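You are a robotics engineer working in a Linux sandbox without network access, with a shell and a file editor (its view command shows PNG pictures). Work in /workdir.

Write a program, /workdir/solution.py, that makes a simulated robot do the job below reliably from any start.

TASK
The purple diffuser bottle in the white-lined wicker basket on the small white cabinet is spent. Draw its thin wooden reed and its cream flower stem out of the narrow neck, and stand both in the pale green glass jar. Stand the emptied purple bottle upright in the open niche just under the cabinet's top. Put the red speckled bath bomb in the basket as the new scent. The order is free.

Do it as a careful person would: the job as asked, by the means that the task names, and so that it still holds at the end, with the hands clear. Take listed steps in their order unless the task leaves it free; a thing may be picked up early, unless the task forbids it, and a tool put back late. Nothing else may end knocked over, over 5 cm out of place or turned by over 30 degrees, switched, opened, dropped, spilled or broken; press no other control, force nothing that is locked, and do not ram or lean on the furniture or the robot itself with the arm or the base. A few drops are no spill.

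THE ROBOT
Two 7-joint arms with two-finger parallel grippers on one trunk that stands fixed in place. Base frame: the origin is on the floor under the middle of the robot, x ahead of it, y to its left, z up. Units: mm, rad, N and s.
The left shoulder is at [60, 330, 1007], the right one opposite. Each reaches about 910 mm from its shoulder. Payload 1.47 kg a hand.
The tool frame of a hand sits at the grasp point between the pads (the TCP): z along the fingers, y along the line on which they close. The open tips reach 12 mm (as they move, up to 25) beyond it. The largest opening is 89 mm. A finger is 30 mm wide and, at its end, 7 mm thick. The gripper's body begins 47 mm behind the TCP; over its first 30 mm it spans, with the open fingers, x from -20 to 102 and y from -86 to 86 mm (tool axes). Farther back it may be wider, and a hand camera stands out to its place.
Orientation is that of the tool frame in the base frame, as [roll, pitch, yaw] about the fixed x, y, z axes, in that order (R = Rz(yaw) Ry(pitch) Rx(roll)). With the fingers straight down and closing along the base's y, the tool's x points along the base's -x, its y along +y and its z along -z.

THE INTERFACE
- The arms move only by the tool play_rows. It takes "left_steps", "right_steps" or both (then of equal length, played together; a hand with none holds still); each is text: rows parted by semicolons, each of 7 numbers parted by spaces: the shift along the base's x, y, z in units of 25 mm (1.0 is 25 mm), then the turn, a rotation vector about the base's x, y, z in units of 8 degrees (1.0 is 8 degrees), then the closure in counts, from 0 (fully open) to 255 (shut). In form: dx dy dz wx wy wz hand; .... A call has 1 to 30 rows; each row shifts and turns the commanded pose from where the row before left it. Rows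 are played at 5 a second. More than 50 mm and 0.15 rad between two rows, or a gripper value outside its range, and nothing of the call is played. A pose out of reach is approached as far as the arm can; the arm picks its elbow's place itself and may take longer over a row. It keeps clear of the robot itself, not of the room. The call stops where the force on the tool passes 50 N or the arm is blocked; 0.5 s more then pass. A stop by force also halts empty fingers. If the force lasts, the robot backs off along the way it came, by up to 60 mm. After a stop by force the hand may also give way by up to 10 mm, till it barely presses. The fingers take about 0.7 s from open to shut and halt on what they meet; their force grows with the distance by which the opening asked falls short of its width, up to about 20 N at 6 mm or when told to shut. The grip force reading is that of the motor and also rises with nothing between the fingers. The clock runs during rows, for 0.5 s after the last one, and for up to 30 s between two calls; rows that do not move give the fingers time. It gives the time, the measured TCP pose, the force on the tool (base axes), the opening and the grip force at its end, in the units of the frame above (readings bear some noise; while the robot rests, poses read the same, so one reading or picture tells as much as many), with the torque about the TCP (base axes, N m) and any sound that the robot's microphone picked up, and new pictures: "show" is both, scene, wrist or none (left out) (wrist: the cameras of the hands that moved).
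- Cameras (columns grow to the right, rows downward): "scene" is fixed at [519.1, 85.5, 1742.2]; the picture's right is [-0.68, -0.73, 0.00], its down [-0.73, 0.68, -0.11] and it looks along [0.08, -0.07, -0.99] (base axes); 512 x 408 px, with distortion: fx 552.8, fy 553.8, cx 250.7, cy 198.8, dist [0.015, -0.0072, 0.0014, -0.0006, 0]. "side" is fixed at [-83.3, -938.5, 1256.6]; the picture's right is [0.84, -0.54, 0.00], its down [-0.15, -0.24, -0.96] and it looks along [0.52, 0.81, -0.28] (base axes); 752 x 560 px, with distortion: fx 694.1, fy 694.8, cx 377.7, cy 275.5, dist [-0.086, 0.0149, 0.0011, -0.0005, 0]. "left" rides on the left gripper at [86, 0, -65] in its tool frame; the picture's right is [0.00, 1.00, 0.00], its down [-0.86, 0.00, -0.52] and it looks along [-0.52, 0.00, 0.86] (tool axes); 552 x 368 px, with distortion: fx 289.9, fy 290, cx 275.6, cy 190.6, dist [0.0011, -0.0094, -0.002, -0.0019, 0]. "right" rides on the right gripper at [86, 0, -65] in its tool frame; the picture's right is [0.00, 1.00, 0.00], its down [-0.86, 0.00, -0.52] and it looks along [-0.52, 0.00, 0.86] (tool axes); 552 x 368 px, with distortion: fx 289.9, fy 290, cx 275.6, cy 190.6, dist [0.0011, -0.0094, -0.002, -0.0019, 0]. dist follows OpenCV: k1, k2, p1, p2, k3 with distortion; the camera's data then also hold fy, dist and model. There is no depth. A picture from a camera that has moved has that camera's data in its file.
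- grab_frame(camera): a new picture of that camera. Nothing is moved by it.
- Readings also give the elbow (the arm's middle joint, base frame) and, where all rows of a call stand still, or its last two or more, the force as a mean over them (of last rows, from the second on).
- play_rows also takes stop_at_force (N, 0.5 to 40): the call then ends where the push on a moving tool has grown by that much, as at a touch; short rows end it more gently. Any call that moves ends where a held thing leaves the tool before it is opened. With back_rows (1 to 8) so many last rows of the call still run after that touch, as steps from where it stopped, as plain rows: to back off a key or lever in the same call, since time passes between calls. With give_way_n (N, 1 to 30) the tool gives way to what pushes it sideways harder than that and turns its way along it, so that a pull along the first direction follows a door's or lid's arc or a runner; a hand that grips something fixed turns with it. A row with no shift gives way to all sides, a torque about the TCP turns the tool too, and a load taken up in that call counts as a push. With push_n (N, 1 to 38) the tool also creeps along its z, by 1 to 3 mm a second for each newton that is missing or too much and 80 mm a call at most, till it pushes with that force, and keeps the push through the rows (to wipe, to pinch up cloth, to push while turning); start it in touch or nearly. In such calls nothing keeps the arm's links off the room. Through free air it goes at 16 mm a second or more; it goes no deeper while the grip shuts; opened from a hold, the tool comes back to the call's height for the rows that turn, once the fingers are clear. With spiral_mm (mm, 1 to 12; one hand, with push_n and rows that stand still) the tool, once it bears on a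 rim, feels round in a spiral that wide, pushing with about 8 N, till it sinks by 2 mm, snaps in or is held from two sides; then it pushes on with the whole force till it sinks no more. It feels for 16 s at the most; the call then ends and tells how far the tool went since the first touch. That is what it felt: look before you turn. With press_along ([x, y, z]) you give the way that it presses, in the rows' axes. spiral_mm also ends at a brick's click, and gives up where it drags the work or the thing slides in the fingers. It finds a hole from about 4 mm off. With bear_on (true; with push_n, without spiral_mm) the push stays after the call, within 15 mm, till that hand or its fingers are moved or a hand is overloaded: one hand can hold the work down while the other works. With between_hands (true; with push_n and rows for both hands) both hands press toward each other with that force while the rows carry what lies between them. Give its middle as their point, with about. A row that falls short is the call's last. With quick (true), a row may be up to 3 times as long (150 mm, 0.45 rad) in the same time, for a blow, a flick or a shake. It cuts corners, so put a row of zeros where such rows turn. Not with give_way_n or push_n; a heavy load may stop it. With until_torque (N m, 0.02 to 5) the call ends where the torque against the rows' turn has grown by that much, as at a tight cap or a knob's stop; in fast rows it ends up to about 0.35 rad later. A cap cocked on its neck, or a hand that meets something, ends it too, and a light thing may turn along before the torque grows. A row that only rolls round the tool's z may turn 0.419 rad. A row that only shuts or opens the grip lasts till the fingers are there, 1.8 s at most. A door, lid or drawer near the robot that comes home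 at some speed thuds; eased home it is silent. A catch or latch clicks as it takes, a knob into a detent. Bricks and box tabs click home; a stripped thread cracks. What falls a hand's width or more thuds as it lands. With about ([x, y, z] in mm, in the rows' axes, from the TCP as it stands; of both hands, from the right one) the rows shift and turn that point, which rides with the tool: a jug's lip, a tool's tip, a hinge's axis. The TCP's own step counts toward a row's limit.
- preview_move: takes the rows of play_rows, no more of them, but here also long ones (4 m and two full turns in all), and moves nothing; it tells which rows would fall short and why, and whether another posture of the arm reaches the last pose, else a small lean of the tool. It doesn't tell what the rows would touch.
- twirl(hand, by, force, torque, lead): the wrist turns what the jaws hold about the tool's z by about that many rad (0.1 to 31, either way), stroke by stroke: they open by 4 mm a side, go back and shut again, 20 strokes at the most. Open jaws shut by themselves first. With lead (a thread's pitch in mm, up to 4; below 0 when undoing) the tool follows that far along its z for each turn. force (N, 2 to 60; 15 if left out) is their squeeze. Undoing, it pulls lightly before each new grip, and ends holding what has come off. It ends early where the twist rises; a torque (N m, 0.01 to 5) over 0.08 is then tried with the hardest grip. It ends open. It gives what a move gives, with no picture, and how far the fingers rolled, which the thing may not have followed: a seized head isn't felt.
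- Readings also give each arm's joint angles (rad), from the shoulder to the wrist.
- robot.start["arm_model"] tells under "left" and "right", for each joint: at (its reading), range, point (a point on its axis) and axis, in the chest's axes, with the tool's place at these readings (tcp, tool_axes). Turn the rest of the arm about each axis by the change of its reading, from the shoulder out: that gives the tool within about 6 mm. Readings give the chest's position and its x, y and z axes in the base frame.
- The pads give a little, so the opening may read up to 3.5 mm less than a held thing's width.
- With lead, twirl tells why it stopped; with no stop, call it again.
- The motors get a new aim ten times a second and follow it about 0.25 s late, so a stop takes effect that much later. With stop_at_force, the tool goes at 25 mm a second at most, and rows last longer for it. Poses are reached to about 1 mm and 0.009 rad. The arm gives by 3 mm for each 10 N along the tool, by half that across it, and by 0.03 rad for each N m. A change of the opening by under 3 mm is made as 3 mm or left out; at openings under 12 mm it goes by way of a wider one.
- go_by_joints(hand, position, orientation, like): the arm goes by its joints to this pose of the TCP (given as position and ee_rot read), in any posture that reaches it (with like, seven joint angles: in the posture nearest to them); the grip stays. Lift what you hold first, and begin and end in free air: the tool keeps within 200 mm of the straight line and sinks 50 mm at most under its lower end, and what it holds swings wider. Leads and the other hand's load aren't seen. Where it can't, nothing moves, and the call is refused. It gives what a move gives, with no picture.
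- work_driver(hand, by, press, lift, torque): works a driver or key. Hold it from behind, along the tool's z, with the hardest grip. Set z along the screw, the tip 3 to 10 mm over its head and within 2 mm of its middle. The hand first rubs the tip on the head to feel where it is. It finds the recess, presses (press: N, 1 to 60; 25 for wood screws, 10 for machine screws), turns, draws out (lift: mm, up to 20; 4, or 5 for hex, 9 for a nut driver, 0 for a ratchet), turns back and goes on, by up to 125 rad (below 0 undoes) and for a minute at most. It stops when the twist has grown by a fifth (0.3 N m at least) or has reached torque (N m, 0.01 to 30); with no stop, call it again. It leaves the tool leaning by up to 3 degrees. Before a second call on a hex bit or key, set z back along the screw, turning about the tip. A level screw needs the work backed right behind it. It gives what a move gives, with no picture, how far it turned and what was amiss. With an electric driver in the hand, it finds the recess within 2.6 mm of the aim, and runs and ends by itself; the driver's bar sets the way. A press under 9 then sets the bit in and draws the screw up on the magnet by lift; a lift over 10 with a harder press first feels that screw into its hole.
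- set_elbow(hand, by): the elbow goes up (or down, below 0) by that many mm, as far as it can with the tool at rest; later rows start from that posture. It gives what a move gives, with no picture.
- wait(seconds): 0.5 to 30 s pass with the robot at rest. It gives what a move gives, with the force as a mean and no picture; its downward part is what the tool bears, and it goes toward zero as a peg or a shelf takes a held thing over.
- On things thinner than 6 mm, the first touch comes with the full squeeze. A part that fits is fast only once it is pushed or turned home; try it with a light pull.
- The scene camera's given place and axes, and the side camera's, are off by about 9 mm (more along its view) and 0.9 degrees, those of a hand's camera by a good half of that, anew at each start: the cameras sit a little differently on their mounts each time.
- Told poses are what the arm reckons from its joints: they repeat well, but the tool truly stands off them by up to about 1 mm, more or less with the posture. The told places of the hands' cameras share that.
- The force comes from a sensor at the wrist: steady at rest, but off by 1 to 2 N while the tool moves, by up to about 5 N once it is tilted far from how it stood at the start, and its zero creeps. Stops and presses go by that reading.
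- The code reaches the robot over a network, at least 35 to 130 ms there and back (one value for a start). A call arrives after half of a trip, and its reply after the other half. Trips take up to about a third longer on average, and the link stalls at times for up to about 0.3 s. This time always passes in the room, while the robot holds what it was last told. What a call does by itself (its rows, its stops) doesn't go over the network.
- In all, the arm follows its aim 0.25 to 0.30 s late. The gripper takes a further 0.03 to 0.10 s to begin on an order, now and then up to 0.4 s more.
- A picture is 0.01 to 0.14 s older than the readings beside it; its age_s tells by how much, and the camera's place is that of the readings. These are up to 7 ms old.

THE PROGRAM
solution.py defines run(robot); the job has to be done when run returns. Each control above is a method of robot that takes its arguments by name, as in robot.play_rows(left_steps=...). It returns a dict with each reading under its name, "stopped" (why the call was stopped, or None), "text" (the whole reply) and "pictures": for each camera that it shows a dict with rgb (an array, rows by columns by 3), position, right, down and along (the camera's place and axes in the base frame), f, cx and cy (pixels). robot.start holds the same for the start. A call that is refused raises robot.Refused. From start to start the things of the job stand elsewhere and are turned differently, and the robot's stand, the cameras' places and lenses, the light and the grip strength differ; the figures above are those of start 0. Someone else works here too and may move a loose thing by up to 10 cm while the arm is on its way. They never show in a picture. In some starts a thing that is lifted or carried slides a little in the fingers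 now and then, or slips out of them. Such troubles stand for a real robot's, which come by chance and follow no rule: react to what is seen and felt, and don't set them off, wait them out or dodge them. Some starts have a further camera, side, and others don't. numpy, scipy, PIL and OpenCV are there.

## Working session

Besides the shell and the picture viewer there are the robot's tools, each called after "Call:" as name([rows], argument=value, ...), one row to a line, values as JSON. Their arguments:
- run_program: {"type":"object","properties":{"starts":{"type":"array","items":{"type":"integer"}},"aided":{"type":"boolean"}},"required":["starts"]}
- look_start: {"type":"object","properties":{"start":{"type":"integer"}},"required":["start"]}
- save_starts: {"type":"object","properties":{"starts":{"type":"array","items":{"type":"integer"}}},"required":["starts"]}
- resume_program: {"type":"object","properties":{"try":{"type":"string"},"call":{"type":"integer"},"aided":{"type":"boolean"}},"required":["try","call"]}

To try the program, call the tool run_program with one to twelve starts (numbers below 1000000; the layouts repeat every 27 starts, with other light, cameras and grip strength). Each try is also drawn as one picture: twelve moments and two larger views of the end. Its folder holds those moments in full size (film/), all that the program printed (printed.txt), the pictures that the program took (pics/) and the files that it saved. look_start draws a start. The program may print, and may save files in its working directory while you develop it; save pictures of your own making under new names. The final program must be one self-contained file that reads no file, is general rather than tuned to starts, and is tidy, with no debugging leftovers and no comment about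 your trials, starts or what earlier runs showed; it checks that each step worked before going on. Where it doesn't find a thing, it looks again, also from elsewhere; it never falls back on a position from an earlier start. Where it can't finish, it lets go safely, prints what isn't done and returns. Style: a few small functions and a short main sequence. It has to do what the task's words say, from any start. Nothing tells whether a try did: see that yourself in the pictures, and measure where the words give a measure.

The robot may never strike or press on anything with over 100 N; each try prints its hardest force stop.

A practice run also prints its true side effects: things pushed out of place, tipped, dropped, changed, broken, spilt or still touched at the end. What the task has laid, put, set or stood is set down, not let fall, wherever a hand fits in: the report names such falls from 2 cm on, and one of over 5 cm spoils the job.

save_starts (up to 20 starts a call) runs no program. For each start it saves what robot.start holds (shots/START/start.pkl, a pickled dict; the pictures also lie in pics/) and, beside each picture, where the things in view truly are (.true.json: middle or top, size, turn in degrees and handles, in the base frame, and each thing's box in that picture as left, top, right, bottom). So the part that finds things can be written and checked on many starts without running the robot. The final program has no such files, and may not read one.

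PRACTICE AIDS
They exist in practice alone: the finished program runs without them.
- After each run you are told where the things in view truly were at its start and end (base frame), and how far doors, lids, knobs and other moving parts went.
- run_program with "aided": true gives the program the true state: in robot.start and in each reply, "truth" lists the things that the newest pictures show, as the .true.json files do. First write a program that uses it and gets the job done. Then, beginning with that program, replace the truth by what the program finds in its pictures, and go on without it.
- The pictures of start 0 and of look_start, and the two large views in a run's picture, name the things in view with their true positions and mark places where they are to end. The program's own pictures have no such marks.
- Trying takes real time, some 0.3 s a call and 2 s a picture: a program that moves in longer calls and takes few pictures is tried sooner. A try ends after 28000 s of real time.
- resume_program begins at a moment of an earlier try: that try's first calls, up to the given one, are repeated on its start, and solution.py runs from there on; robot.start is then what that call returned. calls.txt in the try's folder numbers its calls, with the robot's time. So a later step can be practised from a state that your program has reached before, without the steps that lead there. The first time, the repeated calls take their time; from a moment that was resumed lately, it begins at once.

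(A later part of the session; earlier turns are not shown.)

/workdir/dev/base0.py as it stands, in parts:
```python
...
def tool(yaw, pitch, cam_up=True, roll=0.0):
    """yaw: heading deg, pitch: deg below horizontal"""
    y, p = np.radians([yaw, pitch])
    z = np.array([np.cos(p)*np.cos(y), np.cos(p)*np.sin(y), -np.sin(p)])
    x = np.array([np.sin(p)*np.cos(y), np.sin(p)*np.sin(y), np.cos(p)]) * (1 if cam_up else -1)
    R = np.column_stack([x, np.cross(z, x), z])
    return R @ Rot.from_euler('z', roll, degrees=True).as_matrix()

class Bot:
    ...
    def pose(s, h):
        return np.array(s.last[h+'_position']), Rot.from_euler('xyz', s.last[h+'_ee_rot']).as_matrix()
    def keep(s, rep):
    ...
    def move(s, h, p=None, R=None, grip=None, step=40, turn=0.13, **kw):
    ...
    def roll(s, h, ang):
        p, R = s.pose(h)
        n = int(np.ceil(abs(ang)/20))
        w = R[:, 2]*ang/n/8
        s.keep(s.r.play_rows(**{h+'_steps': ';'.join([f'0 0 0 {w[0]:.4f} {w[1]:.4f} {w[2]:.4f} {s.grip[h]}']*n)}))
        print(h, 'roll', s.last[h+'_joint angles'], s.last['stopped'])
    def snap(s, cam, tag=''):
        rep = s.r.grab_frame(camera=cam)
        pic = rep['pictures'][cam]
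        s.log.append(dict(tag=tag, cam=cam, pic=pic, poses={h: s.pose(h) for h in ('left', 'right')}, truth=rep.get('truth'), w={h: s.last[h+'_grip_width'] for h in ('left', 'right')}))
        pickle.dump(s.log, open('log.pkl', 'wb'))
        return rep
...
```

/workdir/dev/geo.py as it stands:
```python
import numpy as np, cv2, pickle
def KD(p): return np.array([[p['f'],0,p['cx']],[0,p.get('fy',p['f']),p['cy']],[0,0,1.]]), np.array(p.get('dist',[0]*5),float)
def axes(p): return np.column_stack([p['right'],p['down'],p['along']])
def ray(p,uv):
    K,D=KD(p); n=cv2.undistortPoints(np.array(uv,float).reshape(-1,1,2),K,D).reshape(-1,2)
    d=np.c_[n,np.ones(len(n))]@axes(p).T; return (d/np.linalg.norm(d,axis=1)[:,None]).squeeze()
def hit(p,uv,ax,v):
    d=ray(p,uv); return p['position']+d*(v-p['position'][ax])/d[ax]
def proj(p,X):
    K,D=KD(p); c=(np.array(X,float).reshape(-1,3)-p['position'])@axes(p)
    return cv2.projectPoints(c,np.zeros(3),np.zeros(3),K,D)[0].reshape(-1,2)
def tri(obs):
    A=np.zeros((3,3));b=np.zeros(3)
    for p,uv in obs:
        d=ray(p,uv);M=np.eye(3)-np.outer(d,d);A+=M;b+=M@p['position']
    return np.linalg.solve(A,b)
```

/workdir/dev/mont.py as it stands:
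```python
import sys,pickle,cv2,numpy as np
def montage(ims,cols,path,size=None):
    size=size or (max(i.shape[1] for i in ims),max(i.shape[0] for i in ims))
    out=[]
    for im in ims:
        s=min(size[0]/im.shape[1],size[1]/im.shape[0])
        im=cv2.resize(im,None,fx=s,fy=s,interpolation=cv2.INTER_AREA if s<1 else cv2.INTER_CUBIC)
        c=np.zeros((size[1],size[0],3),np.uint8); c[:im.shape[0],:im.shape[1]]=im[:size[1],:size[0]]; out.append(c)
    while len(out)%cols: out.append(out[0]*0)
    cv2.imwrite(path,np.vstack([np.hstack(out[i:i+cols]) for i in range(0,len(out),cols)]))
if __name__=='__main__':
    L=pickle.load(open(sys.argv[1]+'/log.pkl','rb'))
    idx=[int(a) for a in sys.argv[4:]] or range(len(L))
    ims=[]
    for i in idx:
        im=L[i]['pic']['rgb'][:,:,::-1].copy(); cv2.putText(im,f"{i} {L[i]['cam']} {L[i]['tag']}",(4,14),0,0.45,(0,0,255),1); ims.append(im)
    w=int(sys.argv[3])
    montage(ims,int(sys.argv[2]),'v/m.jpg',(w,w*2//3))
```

View /workdir/v/m.jpg

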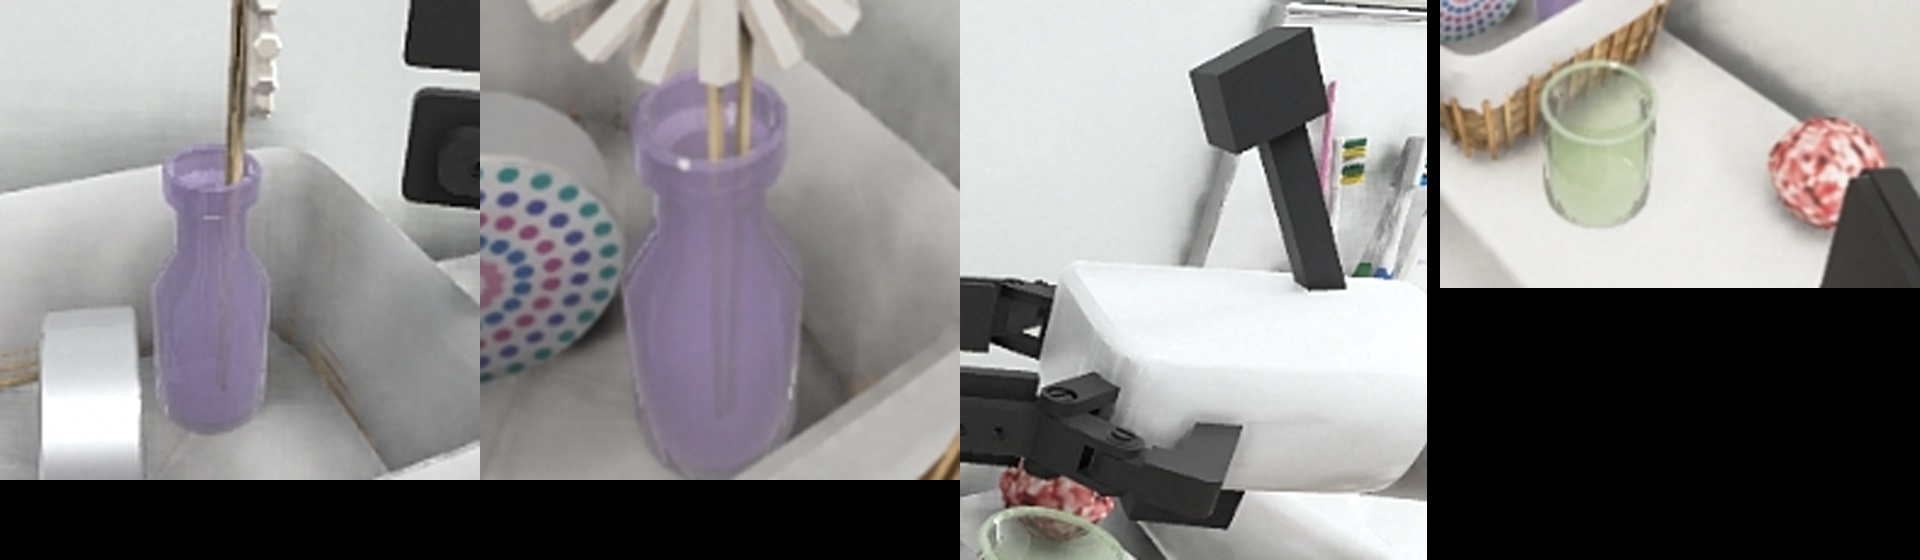

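```bash
cd /workdir; cat > dev/e2.py <<'E'
def run(robot):
    b = Bot(robot)
    b.move('right', [380, -300, 1180])
    b.move('left', [450, 200, 1180])
    b.roll('left', -180); b.roll('right', 180)
    C = np.array([590., 110, 1130])
    RR = tool(45, 0)
    view = RR @ np.array([-0.516, 0, 0.857])
    def cam_at(c, d): return c - view*d - RR @ np.array([86, 0, -65.])
    RL = tool(-45, 0, roll=0)
    z = RL[:, 2]
    b.move('left', C + z*70, RL)
    b.move('right', cam_at(C, 250), RR)
    for name, x in (('side', np.cross(view, z)), ('top', view)):
        if name == 'side' and x[2] < 0: x = -x
        if name == 'top': x = -view
        R = np.column_stack([x, np.cross(z, x), z])
        b.move('left', C + z*70, R)
        for g in (0, 85, 150, 255):
            b.move('left', grip=g); b.move('left'); b.snap('right', f'{name}{g}')
            if name == 'side': b.snap('left', f'own{g}')
    b.move('right', cam_at(C - z*150, 330), RR); b.snap('right', 'wrist top')
    x = np.cross(view, z); x *= np.sign(x[2])
    b.move('left', C + z*70, np.column_stack([x, np.cross(z, x), z])); b.snap('right', 'wrist side')
    for g in (240, 220, 200, 180, 160, 140, 120, 100, 80, 60, 40, 20, 0):
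        b.move('left', grip=g); print('G', g, b.last['left_grip_width'], b.last['left_grip_force'])
E
cat dev/base0.py dev/e2.py > solution.py
```

```text
(no output)
```

Call:
run_program(starts=[23], aided=true)

```text
start 23: the program ran to its end; ended at 54 s after 53 calls; force stops 0; side effects: none; picture: runs/004_start23/film.png
truly, at the start (base frame, mm): diffuser reed middle [829.0, 112.0, 908.0], turned 25.0 degrees; cutting jar top [729.0, -98.0, 786.0], turned -50.0 degrees; diffuser flower middle [821.0, 109.0, 889.0], turned -20.0 degrees; reed diffuser bottle middle [825.0, 120.0, 841.0], turned -20.0 degrees; side cabinet niche top [790.0, 45.0, 560.0], turned -90.0 degrees; bath bomb middle [840.0, -86.0, 810.0], turned 29.0 degrees; wicker basket top [785.0, 160.0, 787.0], turned 0.0 degrees
truly, at the end (base frame, mm): diffuser reed middle [829.0, 112.0, 908.0], turned 25.0 degrees; cutting jar top [729.0, -98.0, 786.0], turned -50.0 degrees; diffuser flower middle [821.0, 109.0, 889.0], turned -20.0 degrees; reed diffuser bottle middle [825.0, 120.0, 841.0], turned -20.0 degrees; side cabinet niche top [790.0, 45.0, 560.0], turned -90.0 degrees; bath bomb middle [840.0, -86.0, 810.0], turned 29.0 degrees; wicker basket top [785.0, 160.0, 787.0], turned 0.0 degrees; patterned tin middle [775.0, 175.0, 829.0], turned -12.0 degrees; wicker basket middle [785.0, 160.0, 826.0], turned 3.0 degrees; cutting jar middle [729.0, -98.0, 820.0], turned -50.0 degrees
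 639.   61. 1130.] err [-0.1  1.3 -0.2] 0.006 q [2.255, -1.18, -1.419, 2.236, 0.208, -0.576, -0.803] el [269.0, 505.3, 1126.1] F [-0.4, 0.2, -1.9] w 0.0 t 40.6
left move [ 639.   62. 1130.] err [-0.1 -0.2  0. ] 0.002 q [2.255, -1.182, -1.419, 2.236, 0.208, -0.576, -0.803] el [269.0, 505.3, 1126.1] F [-0.5, 0.3, -2.0] w 6.1 t 41.6
G 240 6.1 0.1
left move [ 639.   62. 1130.] err [0. 0. 0.] 0.0 q [2.255, -1.182, -1.419, 2.236, 0.208, -0.576, -0.803] el [269.0, 505.3, 1126.1] F [-0.5, 0.4, -1.9] w 12.0 t 42.6
G 220 12.0 0.1
left move [ 639.   62. 1130.] err [0. 0. 0.] 0.0 q [2.255, -1.182, -1.419, 2.236, 0.208, -0.576, -0.803] el [269.0, 505.3, 1126.1] F [-0.5, 0.4, -2.0] w 18.9 t 43.6
G 200 18.9 0.1
left move [ 639.   62. 1130.] err [0. 0. 0.] 0.0 q [2.255, -1.182, -1.419, 2.236, 0.208, -0.576, -0.803] el [269.0, 505.3, 1126.1] F [-0.4, 0.3, -1.9] w 26.0 t 44.6
G 180 26.0 0.1
left move [ 639.   62. 1130.] err [0. 0. 0.] 0.0 q [2.255, -1.182, -1.419, 2.236, 0.208, -0.576, -0.803] el [269.0, 505.3, 1126.1] F [-0.5, 0.2, -1.9] w 32.8 t 45.5
G 160 32.8 0.1
left move [ 639.   62. 1130.] err [0. 0. 0.] 0.0 q [2.255, -1.182, -1.419, 2.236, 0.208, -0.576, -0.803] el [269.0, 505.3, 1126.1] F [-0.5, 0.3, -2.0] w 39.9 t 46.7
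G 140 39.9 0.0
left move [ 639.   62. 1130.] err [0. 0. 0.] 0.0 q [2.255, -1.182, -1.419, 2.236, 0.208, -0.576, -0.803] el [269.0, 505.3, 1126.1] F [-0.4, 0.4, -2.0] w 46.8 t 47.7
G 120 46.8 0.1
left move [ 639.   62. 1130.] err [0. 0. 0.] 0.0 q [2.255, -1.182, -1.419, 2.236, 0.208, -0.576, -0.803] el [269.0, 505.3, 1126.1] F [-0.4, 0.3, -1.9] w 54.0 t 48.7
G 100 54.0 0.1
left move [ 639.   62. 1130.] err [0. 0. 0.] 0.0 q [2.255, -1.182, -1.419, 2.236, 0.208, -0.576, -0.803] el [269.0, 505.3, 1126.1] F [-0.4, 0.4, -1.9] w 60.9 t 50.1
G 80 60.9 0.1
left move [ 639.   62. 1130.] err [0. 0. 0.] 0.0 q [2.255, -1.182, -1.419, 2.236, 0.208, -0.576, -0.803] el [269.0, 505.3, 1126.1] F [-0.5, 0.4, -1.8] w 68.0 t 51.1
G 60 68.0 0.1
left move [ 639.   62. 1130.] err [0. 0. 0.] 0.0 q [2.255, -1.182, -1.419, 2.236, 0.208, -0.576, -0.803] el [269.0, 505.3, 1126.1] F [-0.5, 0.4, -1.9] w 74.8 t 52.1
G 40 74.8 0.0
left move [ 639.   62. 1130.] err [0. 0. 0.] 0.0 q [2.255, -1.182, -1.419, 2.236, 0.208, -0.576, -0.803] el [269.0, 505.3, 1126.1] F [-0.5, 0.4, -1.8] w 81.9 t 53.1
G 20 81.9 0.1
left move [ 639.   62. 1130.] err [0. 0. 0.] 0.0 q [2.255, -1.182, -1.419, 2.236, 0.208, -0.576, -0.803] el [269.0, 505.3, 1126.1] F [-0.5, 0.3, -1.9] w 88.8 t 54.1
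G 0 88.8 0.1
```

```bash
cd /workdir; cat > /tmp/g.py <<'E'
import sys; sys.path.insert(0,'/workdir/dev')
from geo import *
from mont import montage
L=pickle.load(open('/workdir/runs/004_start23/log.pkl','rb'))
print([(i,l['tag']) for i,l in enumerate(L)])
def ortho(l,plane,zr=(-170,40),ur=(-100,110),s=3):
    p,R=l['poses']['left']
    zs=np.arange(zr[0],zr[1],1/s); us=np.arange(ur[1],ur[0],-1/s)
    Z,U=np.meshgrid(zs,us)
    P=np.stack([U,0*U,Z],-1) if plane=='x' else np.stack([0*U,U,Z],-1)
    uv=proj(l['pic'],P.reshape(-1,3)@R.T+p).reshape(*Z.shape,2).astype(np.float32)
    im=cv2.remap(l['pic']['rgb'][:,:,::-1].copy(),uv[...,0],uv[...,1],cv2.INTER_CUBIC)
    im=(255*(im/255.)**0.6).astype(np.uint8)
    for z in range(-400,60,20):
        x=int((z-zr[0])*s); cv2.line(im,(x,0),(x,2000),(0,0,255) if z==0 else (255,160,0),1); cv2.putText(im,str(z),(x+1,10),0,.35,(0,0,255))
    for u in range(-200,200,20):
        y=int((ur[1]-u)*s); cv2.line(im,(0,y),(2000,y),(0,0,255) if u==0 else (255,160,0),1); cv2.putText(im,str(u),(1,y-1),0,.35,(0,0,255))
    return im
D={l['tag']:l for l in L}
montage([ortho(D['side255'],'x'),ortho(D['top0'],'y'),ortho(D['top85'],'y'),ortho(D['top150'],'y'),ortho(D['top255'],'y'),ortho(D['wrist side'],'x',(-400,20),(-240,180),1.5)],3,'/workdir/v/m.jpg')
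E
python3 /tmp/g.py
```

```text
[(0, 'side0'), (1, 'own0'), (2, 'side85'), (3, 'own85'), (4, 'side150'), (5, 'own150'), (6, 'side255'), (7, 'own255'), (8, 'top0'), (9, 'top85'), (10, 'top150'), (11, 'top255'), (12, 'wrist top'), (13, 'wrist side')]
```

View /workdir/v/m.jpg

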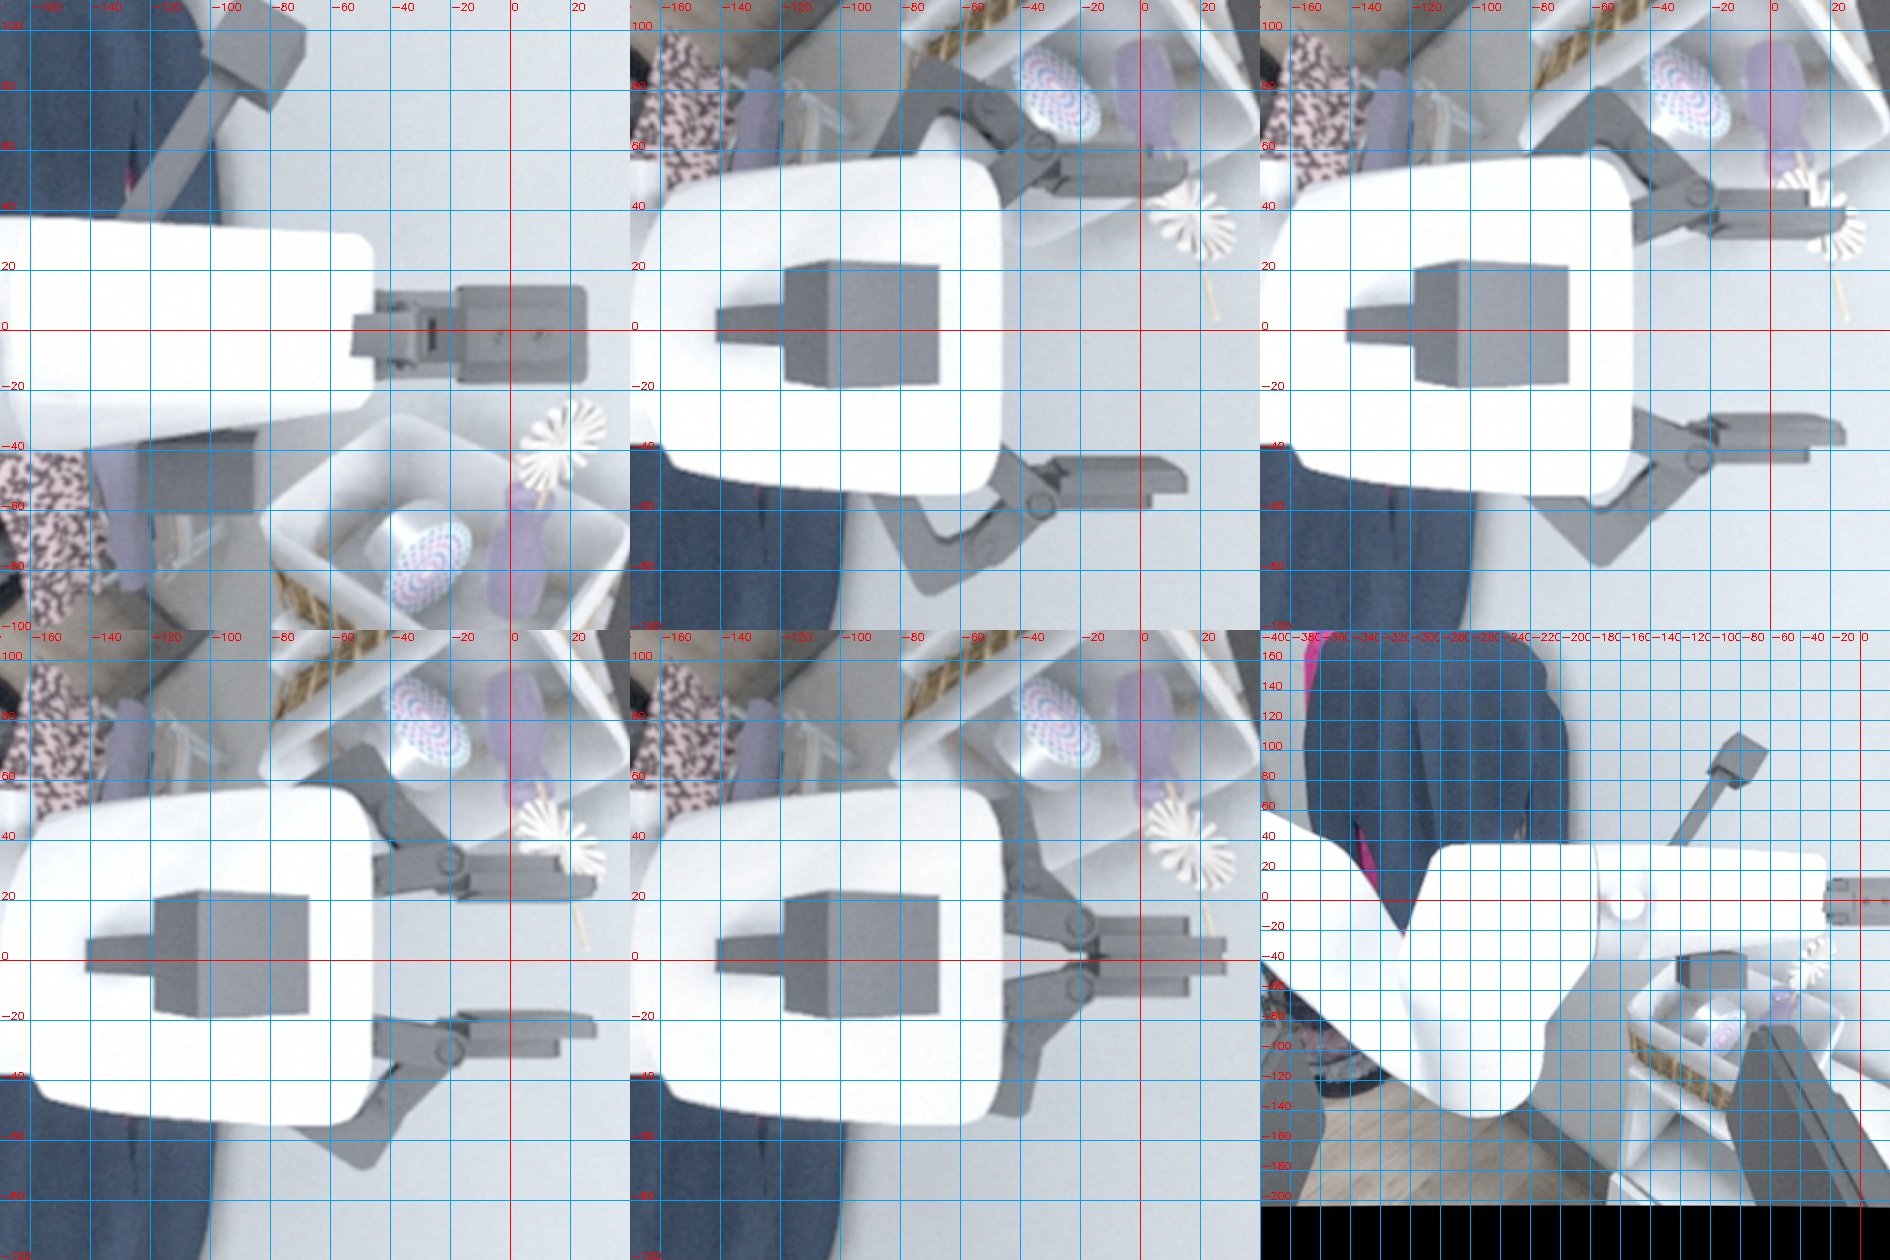

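```bash
cd /workdir; cat > /tmp/g.py <<'E'
import sys; sys.path.insert(0,'/workdir/dev')
from geo import *
from mont import montage
from scipy.spatial.transform import Rotation as Rot
np.set_printoptions(precision=2,suppress=True)
def ortho(pic,z,xr,yr,s,g):
    xs=np.arange(xr[1],xr[0],-1/s); ys=np.arange(yr[1],yr[0],-1/s)
    Y,X=np.meshgrid(ys,xs)
    uv=proj(pic,np.stack([X,Y,0*X+z],-1)).reshape(*X.shape,2).astype(np.float32)
    im=cv2.remap(pic['rgb'][:,:,::-1].copy(),uv[...,0],uv[...,1],cv2.INTER_CUBIC)
    for x in range(0,1000,g):
        v=int((xr[1]-x)*s); cv2.line(im,(0,v),(3000,v),(255,160,0),1); cv2.putText(im,str(x),(1,v-1),0,.35,(0,0,255))
    for y in range(-1000,1000,g):
        u=int((yr[1]-y)*s); cv2.line(im,(u,0),(u,3000),(255,160,0),1); cv2.putText(im,str(y),(u+1,10),0,.35,(0,0,255))
    return im
S=[pickle.load(open(f'/workdir/shots/{s}/start.pkl','rb')) for s in range(27)]
L=pickle.load(open('/workdir/runs/003_start0/log.pkl','rb'))
montage([ortho(S[0]['pictures']['right'],805,(200,850),(-600,50),1,50),ortho(L[0]['pic'],870,(570,800),(10,240),2.8,20),ortho(L[0]['pic'],787,(570,800),(10,240),2.8,20)],3,'/workdir/v/m.jpg')
for d in S[:27:2]:
    out=[]
    for h in ('left','right'):
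        p=d['pictures'][h]; R=Rot.from_euler('xyz',d[h+'_ee_rot']).as_matrix()
        out+= [R.T@(p['position']-d[h+'_position']),R.T@p['along'],p['f'],p['cx'],p['cy'],p['rgb'].shape[:2]]
    print(*out)
E
python3 /tmp/g.py
```

```text
[ 86.4   -0.59 -64.7 ] [-0.52  0.    0.86] 289.9 275.6 190.6 (368, 552) [ 85.7   -0.1  -64.94] [-0.52 -0.    0.86] 289.9 275.6 190.6 (368, 552)
[ 86.3   0.7 -64.9] [-0.52  0.    0.86] 289.9 275.6 190.6 (368, 552) [ 86.46  -0.21 -64.51] [-0.52  0.    0.85] 289.9 275.6 190.6 (368, 552)
[ 85.9   -0.23 -64.8 ] [-0.52 -0.    0.86] 289.9 275.6 190.6 (368, 552) [ 85.97   0.14 -64.47] [-0.52 -0.    0.86] 289.9 275.6 190.6 (368, 552)
[ 86.73   0.1  -64.33] [-0.52  0.    0.86] 289.9 275.6 190.6 (368, 552) [ 86.4   -0.47 -64.9 ] [-0.52  0.    0.86] 289.9 275.6 190.6 (368, 552)
[ 86.6    0.63 -64.7 ] [-0.52  0.    0.86] 289.9 275.6 190.6 (368, 552) [ 86.6    0.01 -65.  ] [-0.52  0.    0.86] 289.9 275.6 190.6 (368, 552)
[ 86.77  -0.16 -65.07] [-0.51 -0.    0.86] 289.9 275.6 190.6 (368, 552) [ 86.3   -0.35 -65.  ] [-0.52 -0.    0.86] 289.9 275.6 190.6 (368, 552)
[ 86.8   -0.21 -64.8 ] [-0.52  0.    0.86] 289.9 275.6 190.6 (368, 552) [ 86.2   -0.01 -65.  ] [-0.52 -0.    0.86] 289.9 275.6 190.6 (368, 552)
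[ 86.3   -0.65 -64.8 ] [-0.52  0.    0.86] 289.9 275.6 190.6 (368, 552) [ 85.9   -0.27 -64.9 ] [-0.52  0.    0.86] 289.9 275.6 190.6 (368, 552)
[ 86.8   -0.59 -64.5 ] [-0.52  0.    0.86] 289.9 275.6 190.6 (368, 552) [ 86.    -0.19 -64.9 ] [-0.52  0.    0.86] 289.9 275.6 190.6 (368, 552)
[ 86.3   -0.11 -64.9 ] [-0.52  0.    0.86] 289.9 275.6 190.6 (368, 552) [ 86.43  -0.05 -64.53] [-0.52  0.    0.86] 289.9 275.6 190.6 (368, 552)
[ 86.03  -0.46 -64.63] [-0.52  0.    0.86] 289.9 275.6 190.6 (368, 552) [ 85.    -0.07 -63.2 ] [-0.52  0.    0.86] 289.9 275.6 190.6 (368, 552)
[ 86.43  -0.58 -64.43] [-0.52 -0.    0.86] 289.9 275.6 190.6 (368, 552) [ 86.1   -0.39 -64.8 ] [-0.52  0.    0.86] 289.9 275.6 190.6 (368, 552)
[ 86.07   0.5  -64.57] [-0.52  0.    0.86] 289.9 275.6 190.6 (368, 552) [ 86.7   -0.29 -64.6 ] [-0.52  0.    0.86] 289.9 275.6 190.6 (368, 552)
[ 86.13  -0.66 -64.83] [-0.52 -0.    0.86] 289.9 275.6 190.6 (368, 552) [ 86.    -0.39 -64.7 ] [-0.52  0.    0.86] 289.9 275.6 190.6 (368, 552)
```

View /workdir/v/m.jpg

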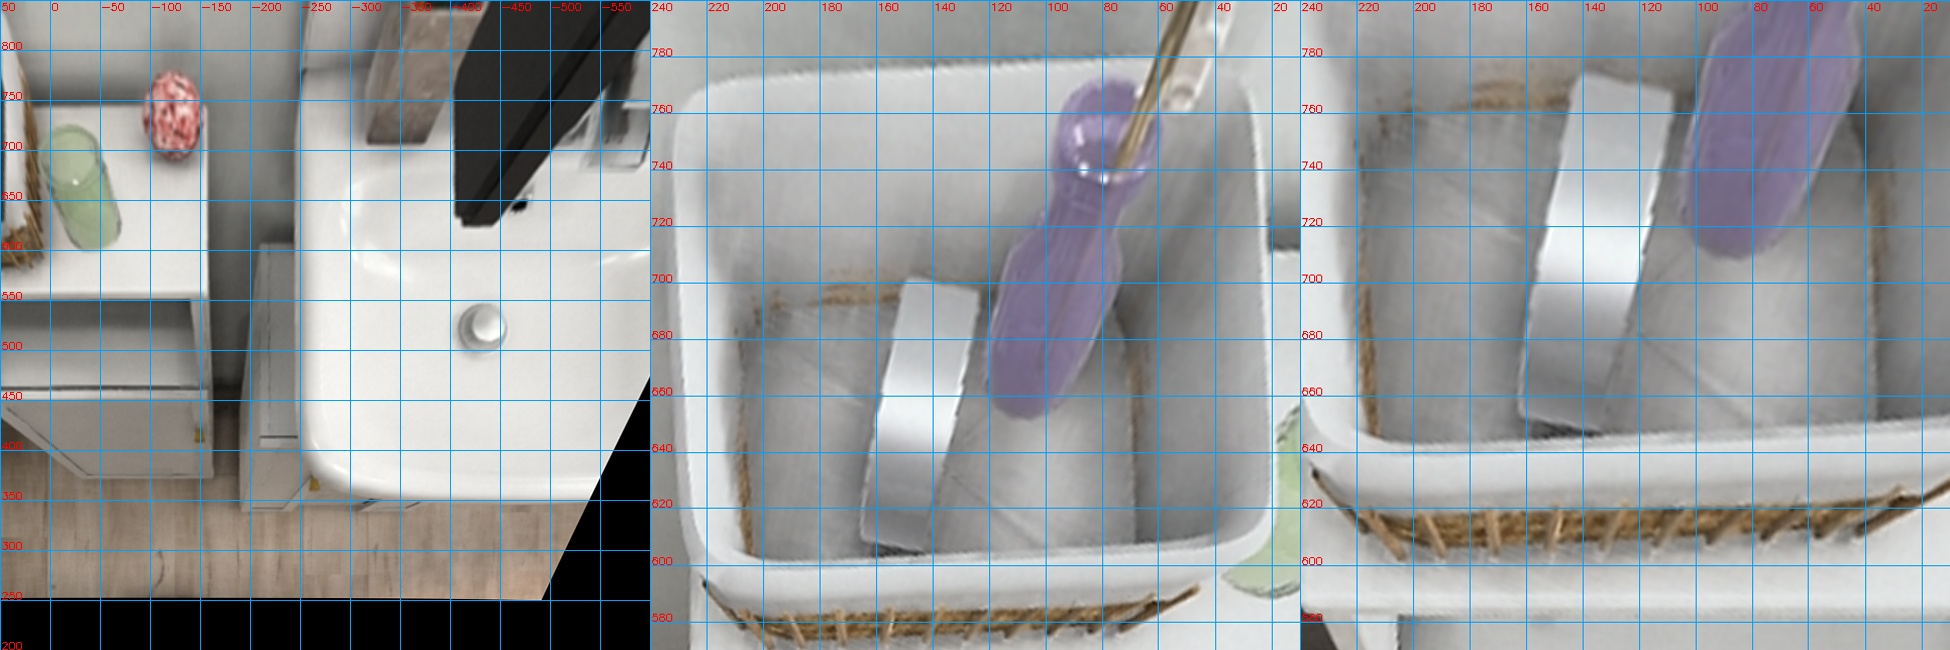

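```bash
cd /workdir
cat > dev/model.py <<'E'
import numpy as np
from scipy.spatial.transform import Rotation as Rot
UP = np.array([0., 0., 1.])
TOP_Z, NICHE_Z, CEIL_Z = 782., 560., 766.
SHOULDER = {'left': np.array([60., 330, 1007]), 'right': np.array([60., -330, 1007])}
def unit(v): return v/np.linalg.norm(v, axis=-1, keepdims=True)
def turn(axis, deg): return Rot.from_rotvec(np.radians(deg)*np.asarray(axis, float)).as_matrix()
def aim(yaw, pitch, roll=0.):
    return turn(UP, yaw) @ turn([0, 1, 0], pitch) @ np.array([[0, 0, 1.], [0, -1, 0], [1, 0, 0]]) @ turn(UP, roll)
def slant(azimuth, deg):
    a, d = np.radians([azimuth, deg]); return np.array([np.cos(a)*np.sin(d), np.sin(a)*np.sin(d), np.cos(d)])
def skin(lo, hi, step):
    g = np.meshgrid(*[np.linspace(a, b, int(np.ceil((b-a)/step))+1) for a, b in zip(lo, hi)])
    p = np.stack(g, -1).reshape(-1, 3)
    return p[((p == lo) | (p == hi)).any(1)]
def hand_cloud(w):
    tip = np.interp(w, [0, 36, 60, 89], [25, 25, 22, 13])
    knuckle = np.array([0, np.interp(w, [0, 36, 60, 89], [52, 69, 77, 87]), np.interp(w, [0, 36, 60, 89], [-42, -50, -57, -72])])
    joint = np.array([0, w/2+16, tip-42])
    t = np.linspace(0, 1, 6)[:, None]
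    link = np.vstack([joint + t*(knuckle-joint) + [x, 0, 0]*(1-t/2) for x in (-14, 14)])
    f = np.vstack([skin([-15, w/2+1, tip-14], [15, w/2+7, tip], 10), skin([-15, w/2+1, tip-44], [15, w/2+14, tip-13], 15), link])
    body = skin([-1, -50, -165], [1, 50, -47], 12); body = np.vstack([body*[0, 1, 1] + np.outer(k*np.interp(body[:, 2], [-150, -47], [38, 26]), [1, 0, 0]) for k in (-1, -.5, 0, .5, 1)])
    body = np.unique(body, axis=0)
    body = body[(abs(body[:, 1]) == 50) | (body[:, 2] == -47) | (abs(body[:, 0]) > 25)]
    cam = np.vstack([skin([72, -15, -100], [108, 15, -65], 18), np.linspace([78, 0, -93], [36, 0, -126], 5)])
    return np.vstack([f, f*[1, -1, 1], body, cam, skin([-62, -22, -127], [-35, 22, -85], 15), skin([-36, -36, -300], [36, 36, -165], 24)])
def box(c, half, yaw=0., rounding=0.):
    R = turn(UP, yaw)
    def f(p):
        q = abs((p-c) @ R) - half + rounding
        return np.linalg.norm(np.maximum(q, 0), axis=-1) + np.minimum(q.max(-1), 0) - rounding
    return f
def rod(a, b, r):
    a, b = np.array(a, float), np.array(b, float); n = np.linalg.norm(b-a); u = (b-a)/n
    def f(p):
        d = p-(a+b)/2; s = d @ u
        q = np.stack([abs(s)-n/2, np.sqrt(np.maximum((d*d).sum(-1)-s*s, 0))-r], -1)
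        return np.linalg.norm(np.maximum(q, 0), axis=-1) + np.minimum(q.max(-1), 0)
    return f
def ball(c, r): return lambda p: np.linalg.norm(p-c, axis=-1)-r
def hollow(outer, inner): return lambda p: np.maximum(outer(p), -inner(p))
def wrist_reach(hand, p, R):
    z = R[:, 2]; w = p - 247*z - SHOULDER[hand]
    s = w @ z; r = np.sqrt(max(w @ w - s*s, 0))
    below = np.cross(np.cross(z, -UP), z); below /= max(np.linalg.norm(below), 1e-6)
    return np.linalg.norm(w + 76*below), np.hypot(s, r-76)
E
cat > /tmp/s.py <<'E'
import sys,json,glob; sys.path.insert(0,'/workdir/dev')
from model import *
def lay(s):
    T={}
    for f in glob.glob(f'/workdir/shots/{s}/pics/*.true.json'):
        for t in json.load(open(f))['things']: T[t['name'].split()[-1]]=np.array(t.get('centre',t.get('top')))
    T['basket']=T['bottle']+[-40,40,0]
    for k in T: T[k][2]=0
    return T
def obstacles(T):
    n=T['niche']; b=T['basket']; t=b+[-10,15,829]; nrm=slant(78,90)
    return dict(wall=lambda p: n[0]+105-p[...,0], cab=hollow(box(n+[0,0,391],np.array([105,188,391])),box(n+[-50,0,663],np.array([145,175,103]))),
      basket=hollow(box(b+[0,0,826],np.array([89,103,44]),3),box(b+[0,0,887],np.array([75,90,100]),3)),tin=rod(t-14*nrm,t+14*nrm,43),
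      jar=rod(T['jar']+[0,0,782],T['jar']+[0,0,857],30), sink=box(n+[0,-690,730],np.array([340,400,80]),0,50), brush=box(n+[65,-390,900],np.array([45,60,125])))
def stems(T,a,kind):
    u=slant(a,33); f=T['jar']+[0,0,787]-slant(a,90)*22
    if kind=='reed': return [rod(f,f+231*u,2)]
    return [rod(f,f+160*u,2),ball(f+158*u,36)]
def cands(hand,c,pitches,rolls,dy=(-30,-20,-10,0,10,20,30),back=(0,)):
    h=np.degrees(np.arctan2(*(c-SHOULDER[hand])[1::-1]))
    out=[]
    for y in dy:
        for p in pitches:
            for r in rolls:
              for bk in back:
                R=aim(h+y,p,r); q=c-bk*R[:,2]
                if wrist_reach(hand,q,R)[0]<640: out.append((q,R,(round(h+y),p,r,bk)))
    return out
def pts(C,w,sweep=(0,30,70)):
    cl=hand_cloud(w); cl=np.vstack([cl-[0,0,s] for s in sweep])
    return np.array([cl@R.T+q for q,R,_ in C])
def clr(P,obs): return np.min([f(P).min(1) for f in obs],0)
if __name__=='__main__':
  print(len(hand_cloud(60)))
  for s in range(27):
    T=lay(s); O=obstacles(T)
    C=cands('right',T['bomb']+[0,0,811],(35,45,55,65,75,85),(-90,-60,-30,0,30,60,90),back=(8,))
    P=pts(C,76); base=clr(P,O.values()); k=np.argsort(-base)[:80]; P=P[k]; C=[C[i] for i in k]; base=base[k]
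    AZ=range(0,360,30)
    r={a:np.minimum(base,clr(P,stems(T,a,'reed'))) for a in AZ}; f={a:np.minimum(base,clr(P,stems(T,a,'flower'))) for a in AZ}
    print(s,(T['jar']-T['bomb'])[:2],'pick',base[0].round(),C[0][2],'reed',[int(r[a].max()) for a in AZ],'fl',[int(f[a].max()) for a in AZ])
    best=[]
    for dx in (0,15,30):
      for dy in (-50,-42):
        C=cands('right',T['basket']+[dx,dy,818],(45,55,65,75,85),(-120,-90,-75,-60,-45,-30,0,30,45,60,75,90,120),back=(8,))
        if not C: continue
        c=clr(pts(C,70,(0,30)),O.values()); best.append((c.max().round(),dx,dy,C[c.argmax()][2]))
    print('    place',sorted(best)[::-1][:2])
E
time python3 /tmp/s.py | sed 's/np.float64//g'
```

```text
597
0 [-88.  88.] pick 12.0 (37, 45, 0, 8) reed [12, 12, 12, 12, 12, 12, 12, 12, 12, 12, 11, 12] fl [12, 12, 12, 12, 12, 12, 12, 12, 9, 9, 9, 12]
    place [((2.0), 30, -42, (32, 65, -60, 8)), ((2.0), 30, -50, (12, 65, -60, 8))]
1 [-129.   -4.] pick 11.0 (43, 55, 0, 8) reed [1, 5, 10, 10, 10, 10, 10, 10, 10, 7, 7, 1] fl [-5, 0, 7, 10, 10, 10, 10, 10, 7, 7, -6, -22]
    place [((-3.0), 30, -50, (36, 65, -45, 8)), ((-4.0), 30, -42, (17, 55, -75, 8))]
2 [-84.  22.] pick 8.0 (17, 75, 60, 8) reed [1, 4, 8, 8, 8, 8, 8, 8, 8, 2, 1, 2] fl [-6, -3, 1, 8, 8, 8, 8, 8, -8, -16, -22, -15]
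    place [((-5.0), 0, -42, (30, 55, -30, 8)), ((-6.0), 30, -42, (19, 45, 90, 8))]
3 [-101.   76.] pick 13.0 (7, 55, 0, 8) reed [12, 12, 12, 12, 12, 12, 12, 12, 12, 12, 11, 12] fl [12, 12, 12, 12, 12, 12, 12, 12, 11, 2, 6, 12]
    place [((-5.0), 0, -42, (30, 55, -30, 8)), ((-6.0), 30, -42, (19, 45, -90, 8))]
4 [-93.  53.] pick 7.0 (48, 35, 0, 8) reed [6, 6, 6, 6, 6, 6, 6, 6, 6, 6, 4, 6] fl [6, 6, 6, 6, 6, 6, 6, 6, 3, -5, -5, -5]
    place [((4.0), 15, -42, (61, 75, -30, 8)), ((2.0), 30, -42, (31, 65, -60, 8))]
5 [-109.  -30.] pick 12.0 (48, 65, 0, 8) reed [1, 2, 3, 12, 12, 12, 12, 12, 12, 12, 11, 5] fl [-22, -24, -8, 0, 8, 12, 12, 12, 11, 11, 1, -7]
    place [((2.0), 30, -42, (7, 65, -60, 8)), ((1.0), 30, -50, (6, 65, -60, 8))]
6 [-107.   80.] pick 10.0 (6, 45, 0, 8) reed [8, 9, 9, 9, 9, 9, 9, 4, 2, 1, 2, 4] fl [4, 9, 9, 9, 9, 9, 9, 3, -4, -6, -3, 1]
    place [((-4.0), 30, -42, (11, 55, -75, 8)), ((-4.0), 30, -50, (11, 55, -75, 8))]
7 [-98.  -9.] pick 2.0 (49, 65, -90, 8) reed [0, 1, 1, 0, 1, 1, 1, 1, 1, 1, 0, -1] fl [-12, -6, -4, -4, -4, -1, 1, 1, -2, -5, -12, -14]
    place [((4.0), 15, -42, (59, 75, -30, 8)), ((4.0), 15, -50, (18, 85, -75, 8))]
8 [ 94. -93.] pick 19.0 (53, 85, -30, 8) reed [19, 19, 19, 18, 15, 14, 18, 19, 19, 19, 19, 19] fl [19, 19, 18, 17, 12, 12, 12, 19, 19, 19, 19, 19]
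    place [((2.0), 30, -42, (20, 65, -45, 8)), ((1.0), 30, -50, (19, 65, -60, 8))]
9 [-103.   46.] pick 4.0 (-13, 65, 30, 8) reed [2, 3, 3, 3, 3, 3, 3, 3, 3, 2, 1, 2] fl [2, 2, 2, 3, 3, 3, 3, 3, 1, -11, -10, -4]
    place [((2.0), 30, -42, (30, 65, -60, 8)), ((1.0), 30, -50, (19, 65, -60, 8))]
10 [-85.  35.] pick 16.0 (45, 85, -90, 8) reed [8, 9, 16, 16, 16, 16, 16, 16, 16, 16, 2, 4] fl [-8, 1, 8, 16, 16, 16, 16, 16, 16, -11, -25, -19]
    place [((-3.0), 30, -50, (36, 65, -45, 8)), ((-4.0), 30, -42, (17, 55, -75, 8))]
11 [-78.  -3.] pick -4.0 (43, 75, -90, 8) reed [-4, -4, -4, -4, -4, -4, -4, -4, -4, -4, -4, -4] fl [-9, -7, -4, -4, -4, -4, -4, -4, -4, -11, -14, -13]
    place [((5.0), 15, -50, (-5, 85, -75, 8)), ((4.0), 15, -42, (-5, 85, -75, 8))]
12 [-127.    4.] pick 3.0 (41, 45, 0, 8) reed [0, 2, 2, 2, 2, 2, 2, 2, 1, 1, 1, 0] fl [-5, 0, 2, 2, 2, 2, 2, 2, 0, -6, -9, -18]
    place [((2.0), 30, -42, (30, 65, -60, 8)), ((1.0), 30, -50, (20, 65, -60, 8))]
13 [-106.   30.] pick 9.0 (38, 75, -90, 8) reed [1, 6, 8, 8, 8, 8, 8, 8, 8, 8, 2, 1] fl [-5, 2, 6, 8, 8, 8, 8, 8, 8, -12, -24, -19]
    place [((-4.0), 30, -50, (12, 55, -75, 8)), ((-4.0), 0, -42, (44, 65, -30, 8))]
14 [-102.  -62.] pick 12.0 (48, 65, 0, 8) reed [8, 1, 4, 10, 12, 12, 12, 12, 12, 12, 12, 11] fl [-8, -24, -19, -6, 8, 12, 12, 12, 12, 11, 11, 5]
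    place [((2.0), 30, -42, (7, 65, -60, 8)), ((1.0), 30, -50, (7, 65, -60, 8))]
15 [-113.   18.] pick 7.0 (44, 75, -90, 8) reed [3, 3, 3, 6, 6, 6, 6, 6, 6, 6, 1, 3] fl [1, 3, 3, 3, 6, 6, 6, 6, 6, 0, -14, -20]
    place [((4.0), 15, -42, (57, 75, -30, 8)), ((4.0), 15, -50, (16, 85, -75, 8))]
16 [-62.  99.] pick 14.0 (36, 65, 0, 8) reed [14, 14, 14, 14, 14, 14, 14, 14, 12, 12, 11, 14] fl [14, 14, 14, 14, 14, 14, 14, 14, 12, 11, 5, 12]
    place [((-6.0), 30, -42, (29, 45, -45, 8)), ((-6.0), 30, -50, (19, 45, -90, 8))]
17 [-119.    7.] pick 6.0 (46, 55, 0, 8) reed [1, 4, 6, 6, 6, 6, 6, 6, 6, 5, 2, 1] fl [-10, -1, 6, 6, 6, 6, 6, 6, 2, 2, -13, -16]
    place [((-1.0), 30, -50, (30, 65, -60, 8)), ((-4.0), 30, -42, (11, 55, -75, 8))]
18 [-36. 113.] pick 22.0 (37, 75, 30, 8) reed [21, 21, 21, 21, 21, 21, 21, 21, 17, 15, 19, 21] fl [21, 21, 21, 21, 21, 21, 21, 19, 3, -1, 11, 19]
    place [((-4.0), 30, -42, (12, 55, -75, 8)), ((-4.0), 30, -50, (11, 55, -75, 8))]
19 [-85.  -8.] pick 8.0 (53, 75, 90, 8) reed [1, 1, 5, 7, 7, 7, 7, 7, 7, 7, 1, 1] fl [-16, -6, 1, 3, 7, 7, 7, 7, 7, -5, -18, -23]
    place [((-1.0), 30, -50, (30, 65, -60, 8)), ((-4.0), 30, -42, (10, 55, -45, 8))]
20 [-84. -11.] pick 2.0 (52, 65, -90, 8) reed [0, 0, 1, 1, 1, 1, 1, 1, 1, 1, 0, 0] fl [-12, -7, -1, -4, -2, -1, -1, 1, -5, -6, -13, -13]
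    place [((2.0), 30, -42, (30, 65, -60, 8)), ((1.0), 30, -50, (20, 65, -60, 8))]
21 [-103.   86.] pick 14.0 (43, 65, 0, 8) reed [14, 14, 14, 14, 14, 14, 14, 14, 14, 12, 12, 14] fl [14, 14, 14, 14, 14, 14, 14, 14, 11, 6, 10, 12]
    place [((2.0), 30, -42, (20, 65, -45, 8)), ((1.0), 30, -50, (19, 65, -60, 8))]
22 [-144.   40.] pick 9.0 (14, 45, 0, 8) reed [1, 9, 9, 9, 9, 9, 9, 9, 1, 0, 0, 0] fl [-1, 3, 3, 9, 9, 9, 9, 3, -1, -2, -10, -6]
    place [((1.0), 30, -42, (26, 65, -60, 8)), ((1.0), 30, -50, (15, 65, -60, 8))]
23 [-111.  -12.] pick 2.0 (37, 55, 0, 8) reed [-1, 0, 1, 1, 1, 1, 1, 1, 1, -1, -1, 0] fl [-10, -5, -5, -2, 1, 1, 1, -1, -7, -9, -10, -15]
    place [((-6.0), 15, -42, (41, 45, 45, 8)), ((-6.0), 15, -50, (31, 45, -75, 8))]
24 [-103.    6.] pick 9.0 (39, 75, -90, 8) reed [1, 8, 7, 7, 8, 8, 8, 8, 8, 8, 3, 1] fl [-8, -4, 2, 7, 7, 8, 8, 8, 8, -1, -21, -21]
    place [((-4.0), 30, -42, (11, 55, -75, 8)), ((-4.0), 30, -50, (10, 55, -75, 8))]
25 [-102.   80.] pick 9.0 (32, 35, 0, 8) reed [9, 9, 9, 9, 9, 9, 9, 9, 9, 9, 5, 9] fl [9, 9, 9, 9, 9, 9, 9, 9, 4, 0, 4, 9]
    place [((2.0), 30, -42, (20, 65, -45, 8)), ((1.0), 30, -50, (19, 65, -60, 8))]
26 [ -18. -103.] pick 1.0 (13, 55, -30, 8) reed [1, 1, 1, 1, 0, 0, 1, 1, 1, 1, 1, 1] fl [1, -1, -2, -6, -6, -4, -1, 1, 1, 1, 1, 1]
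    place [((-6.0), 15, -42, (41, 45, 45, 8)), ((-6.0), 15, -50, (21, 45, 0, 8))]
real	0m45.446s
user	0m43.878s
sys	0m1.677s
```

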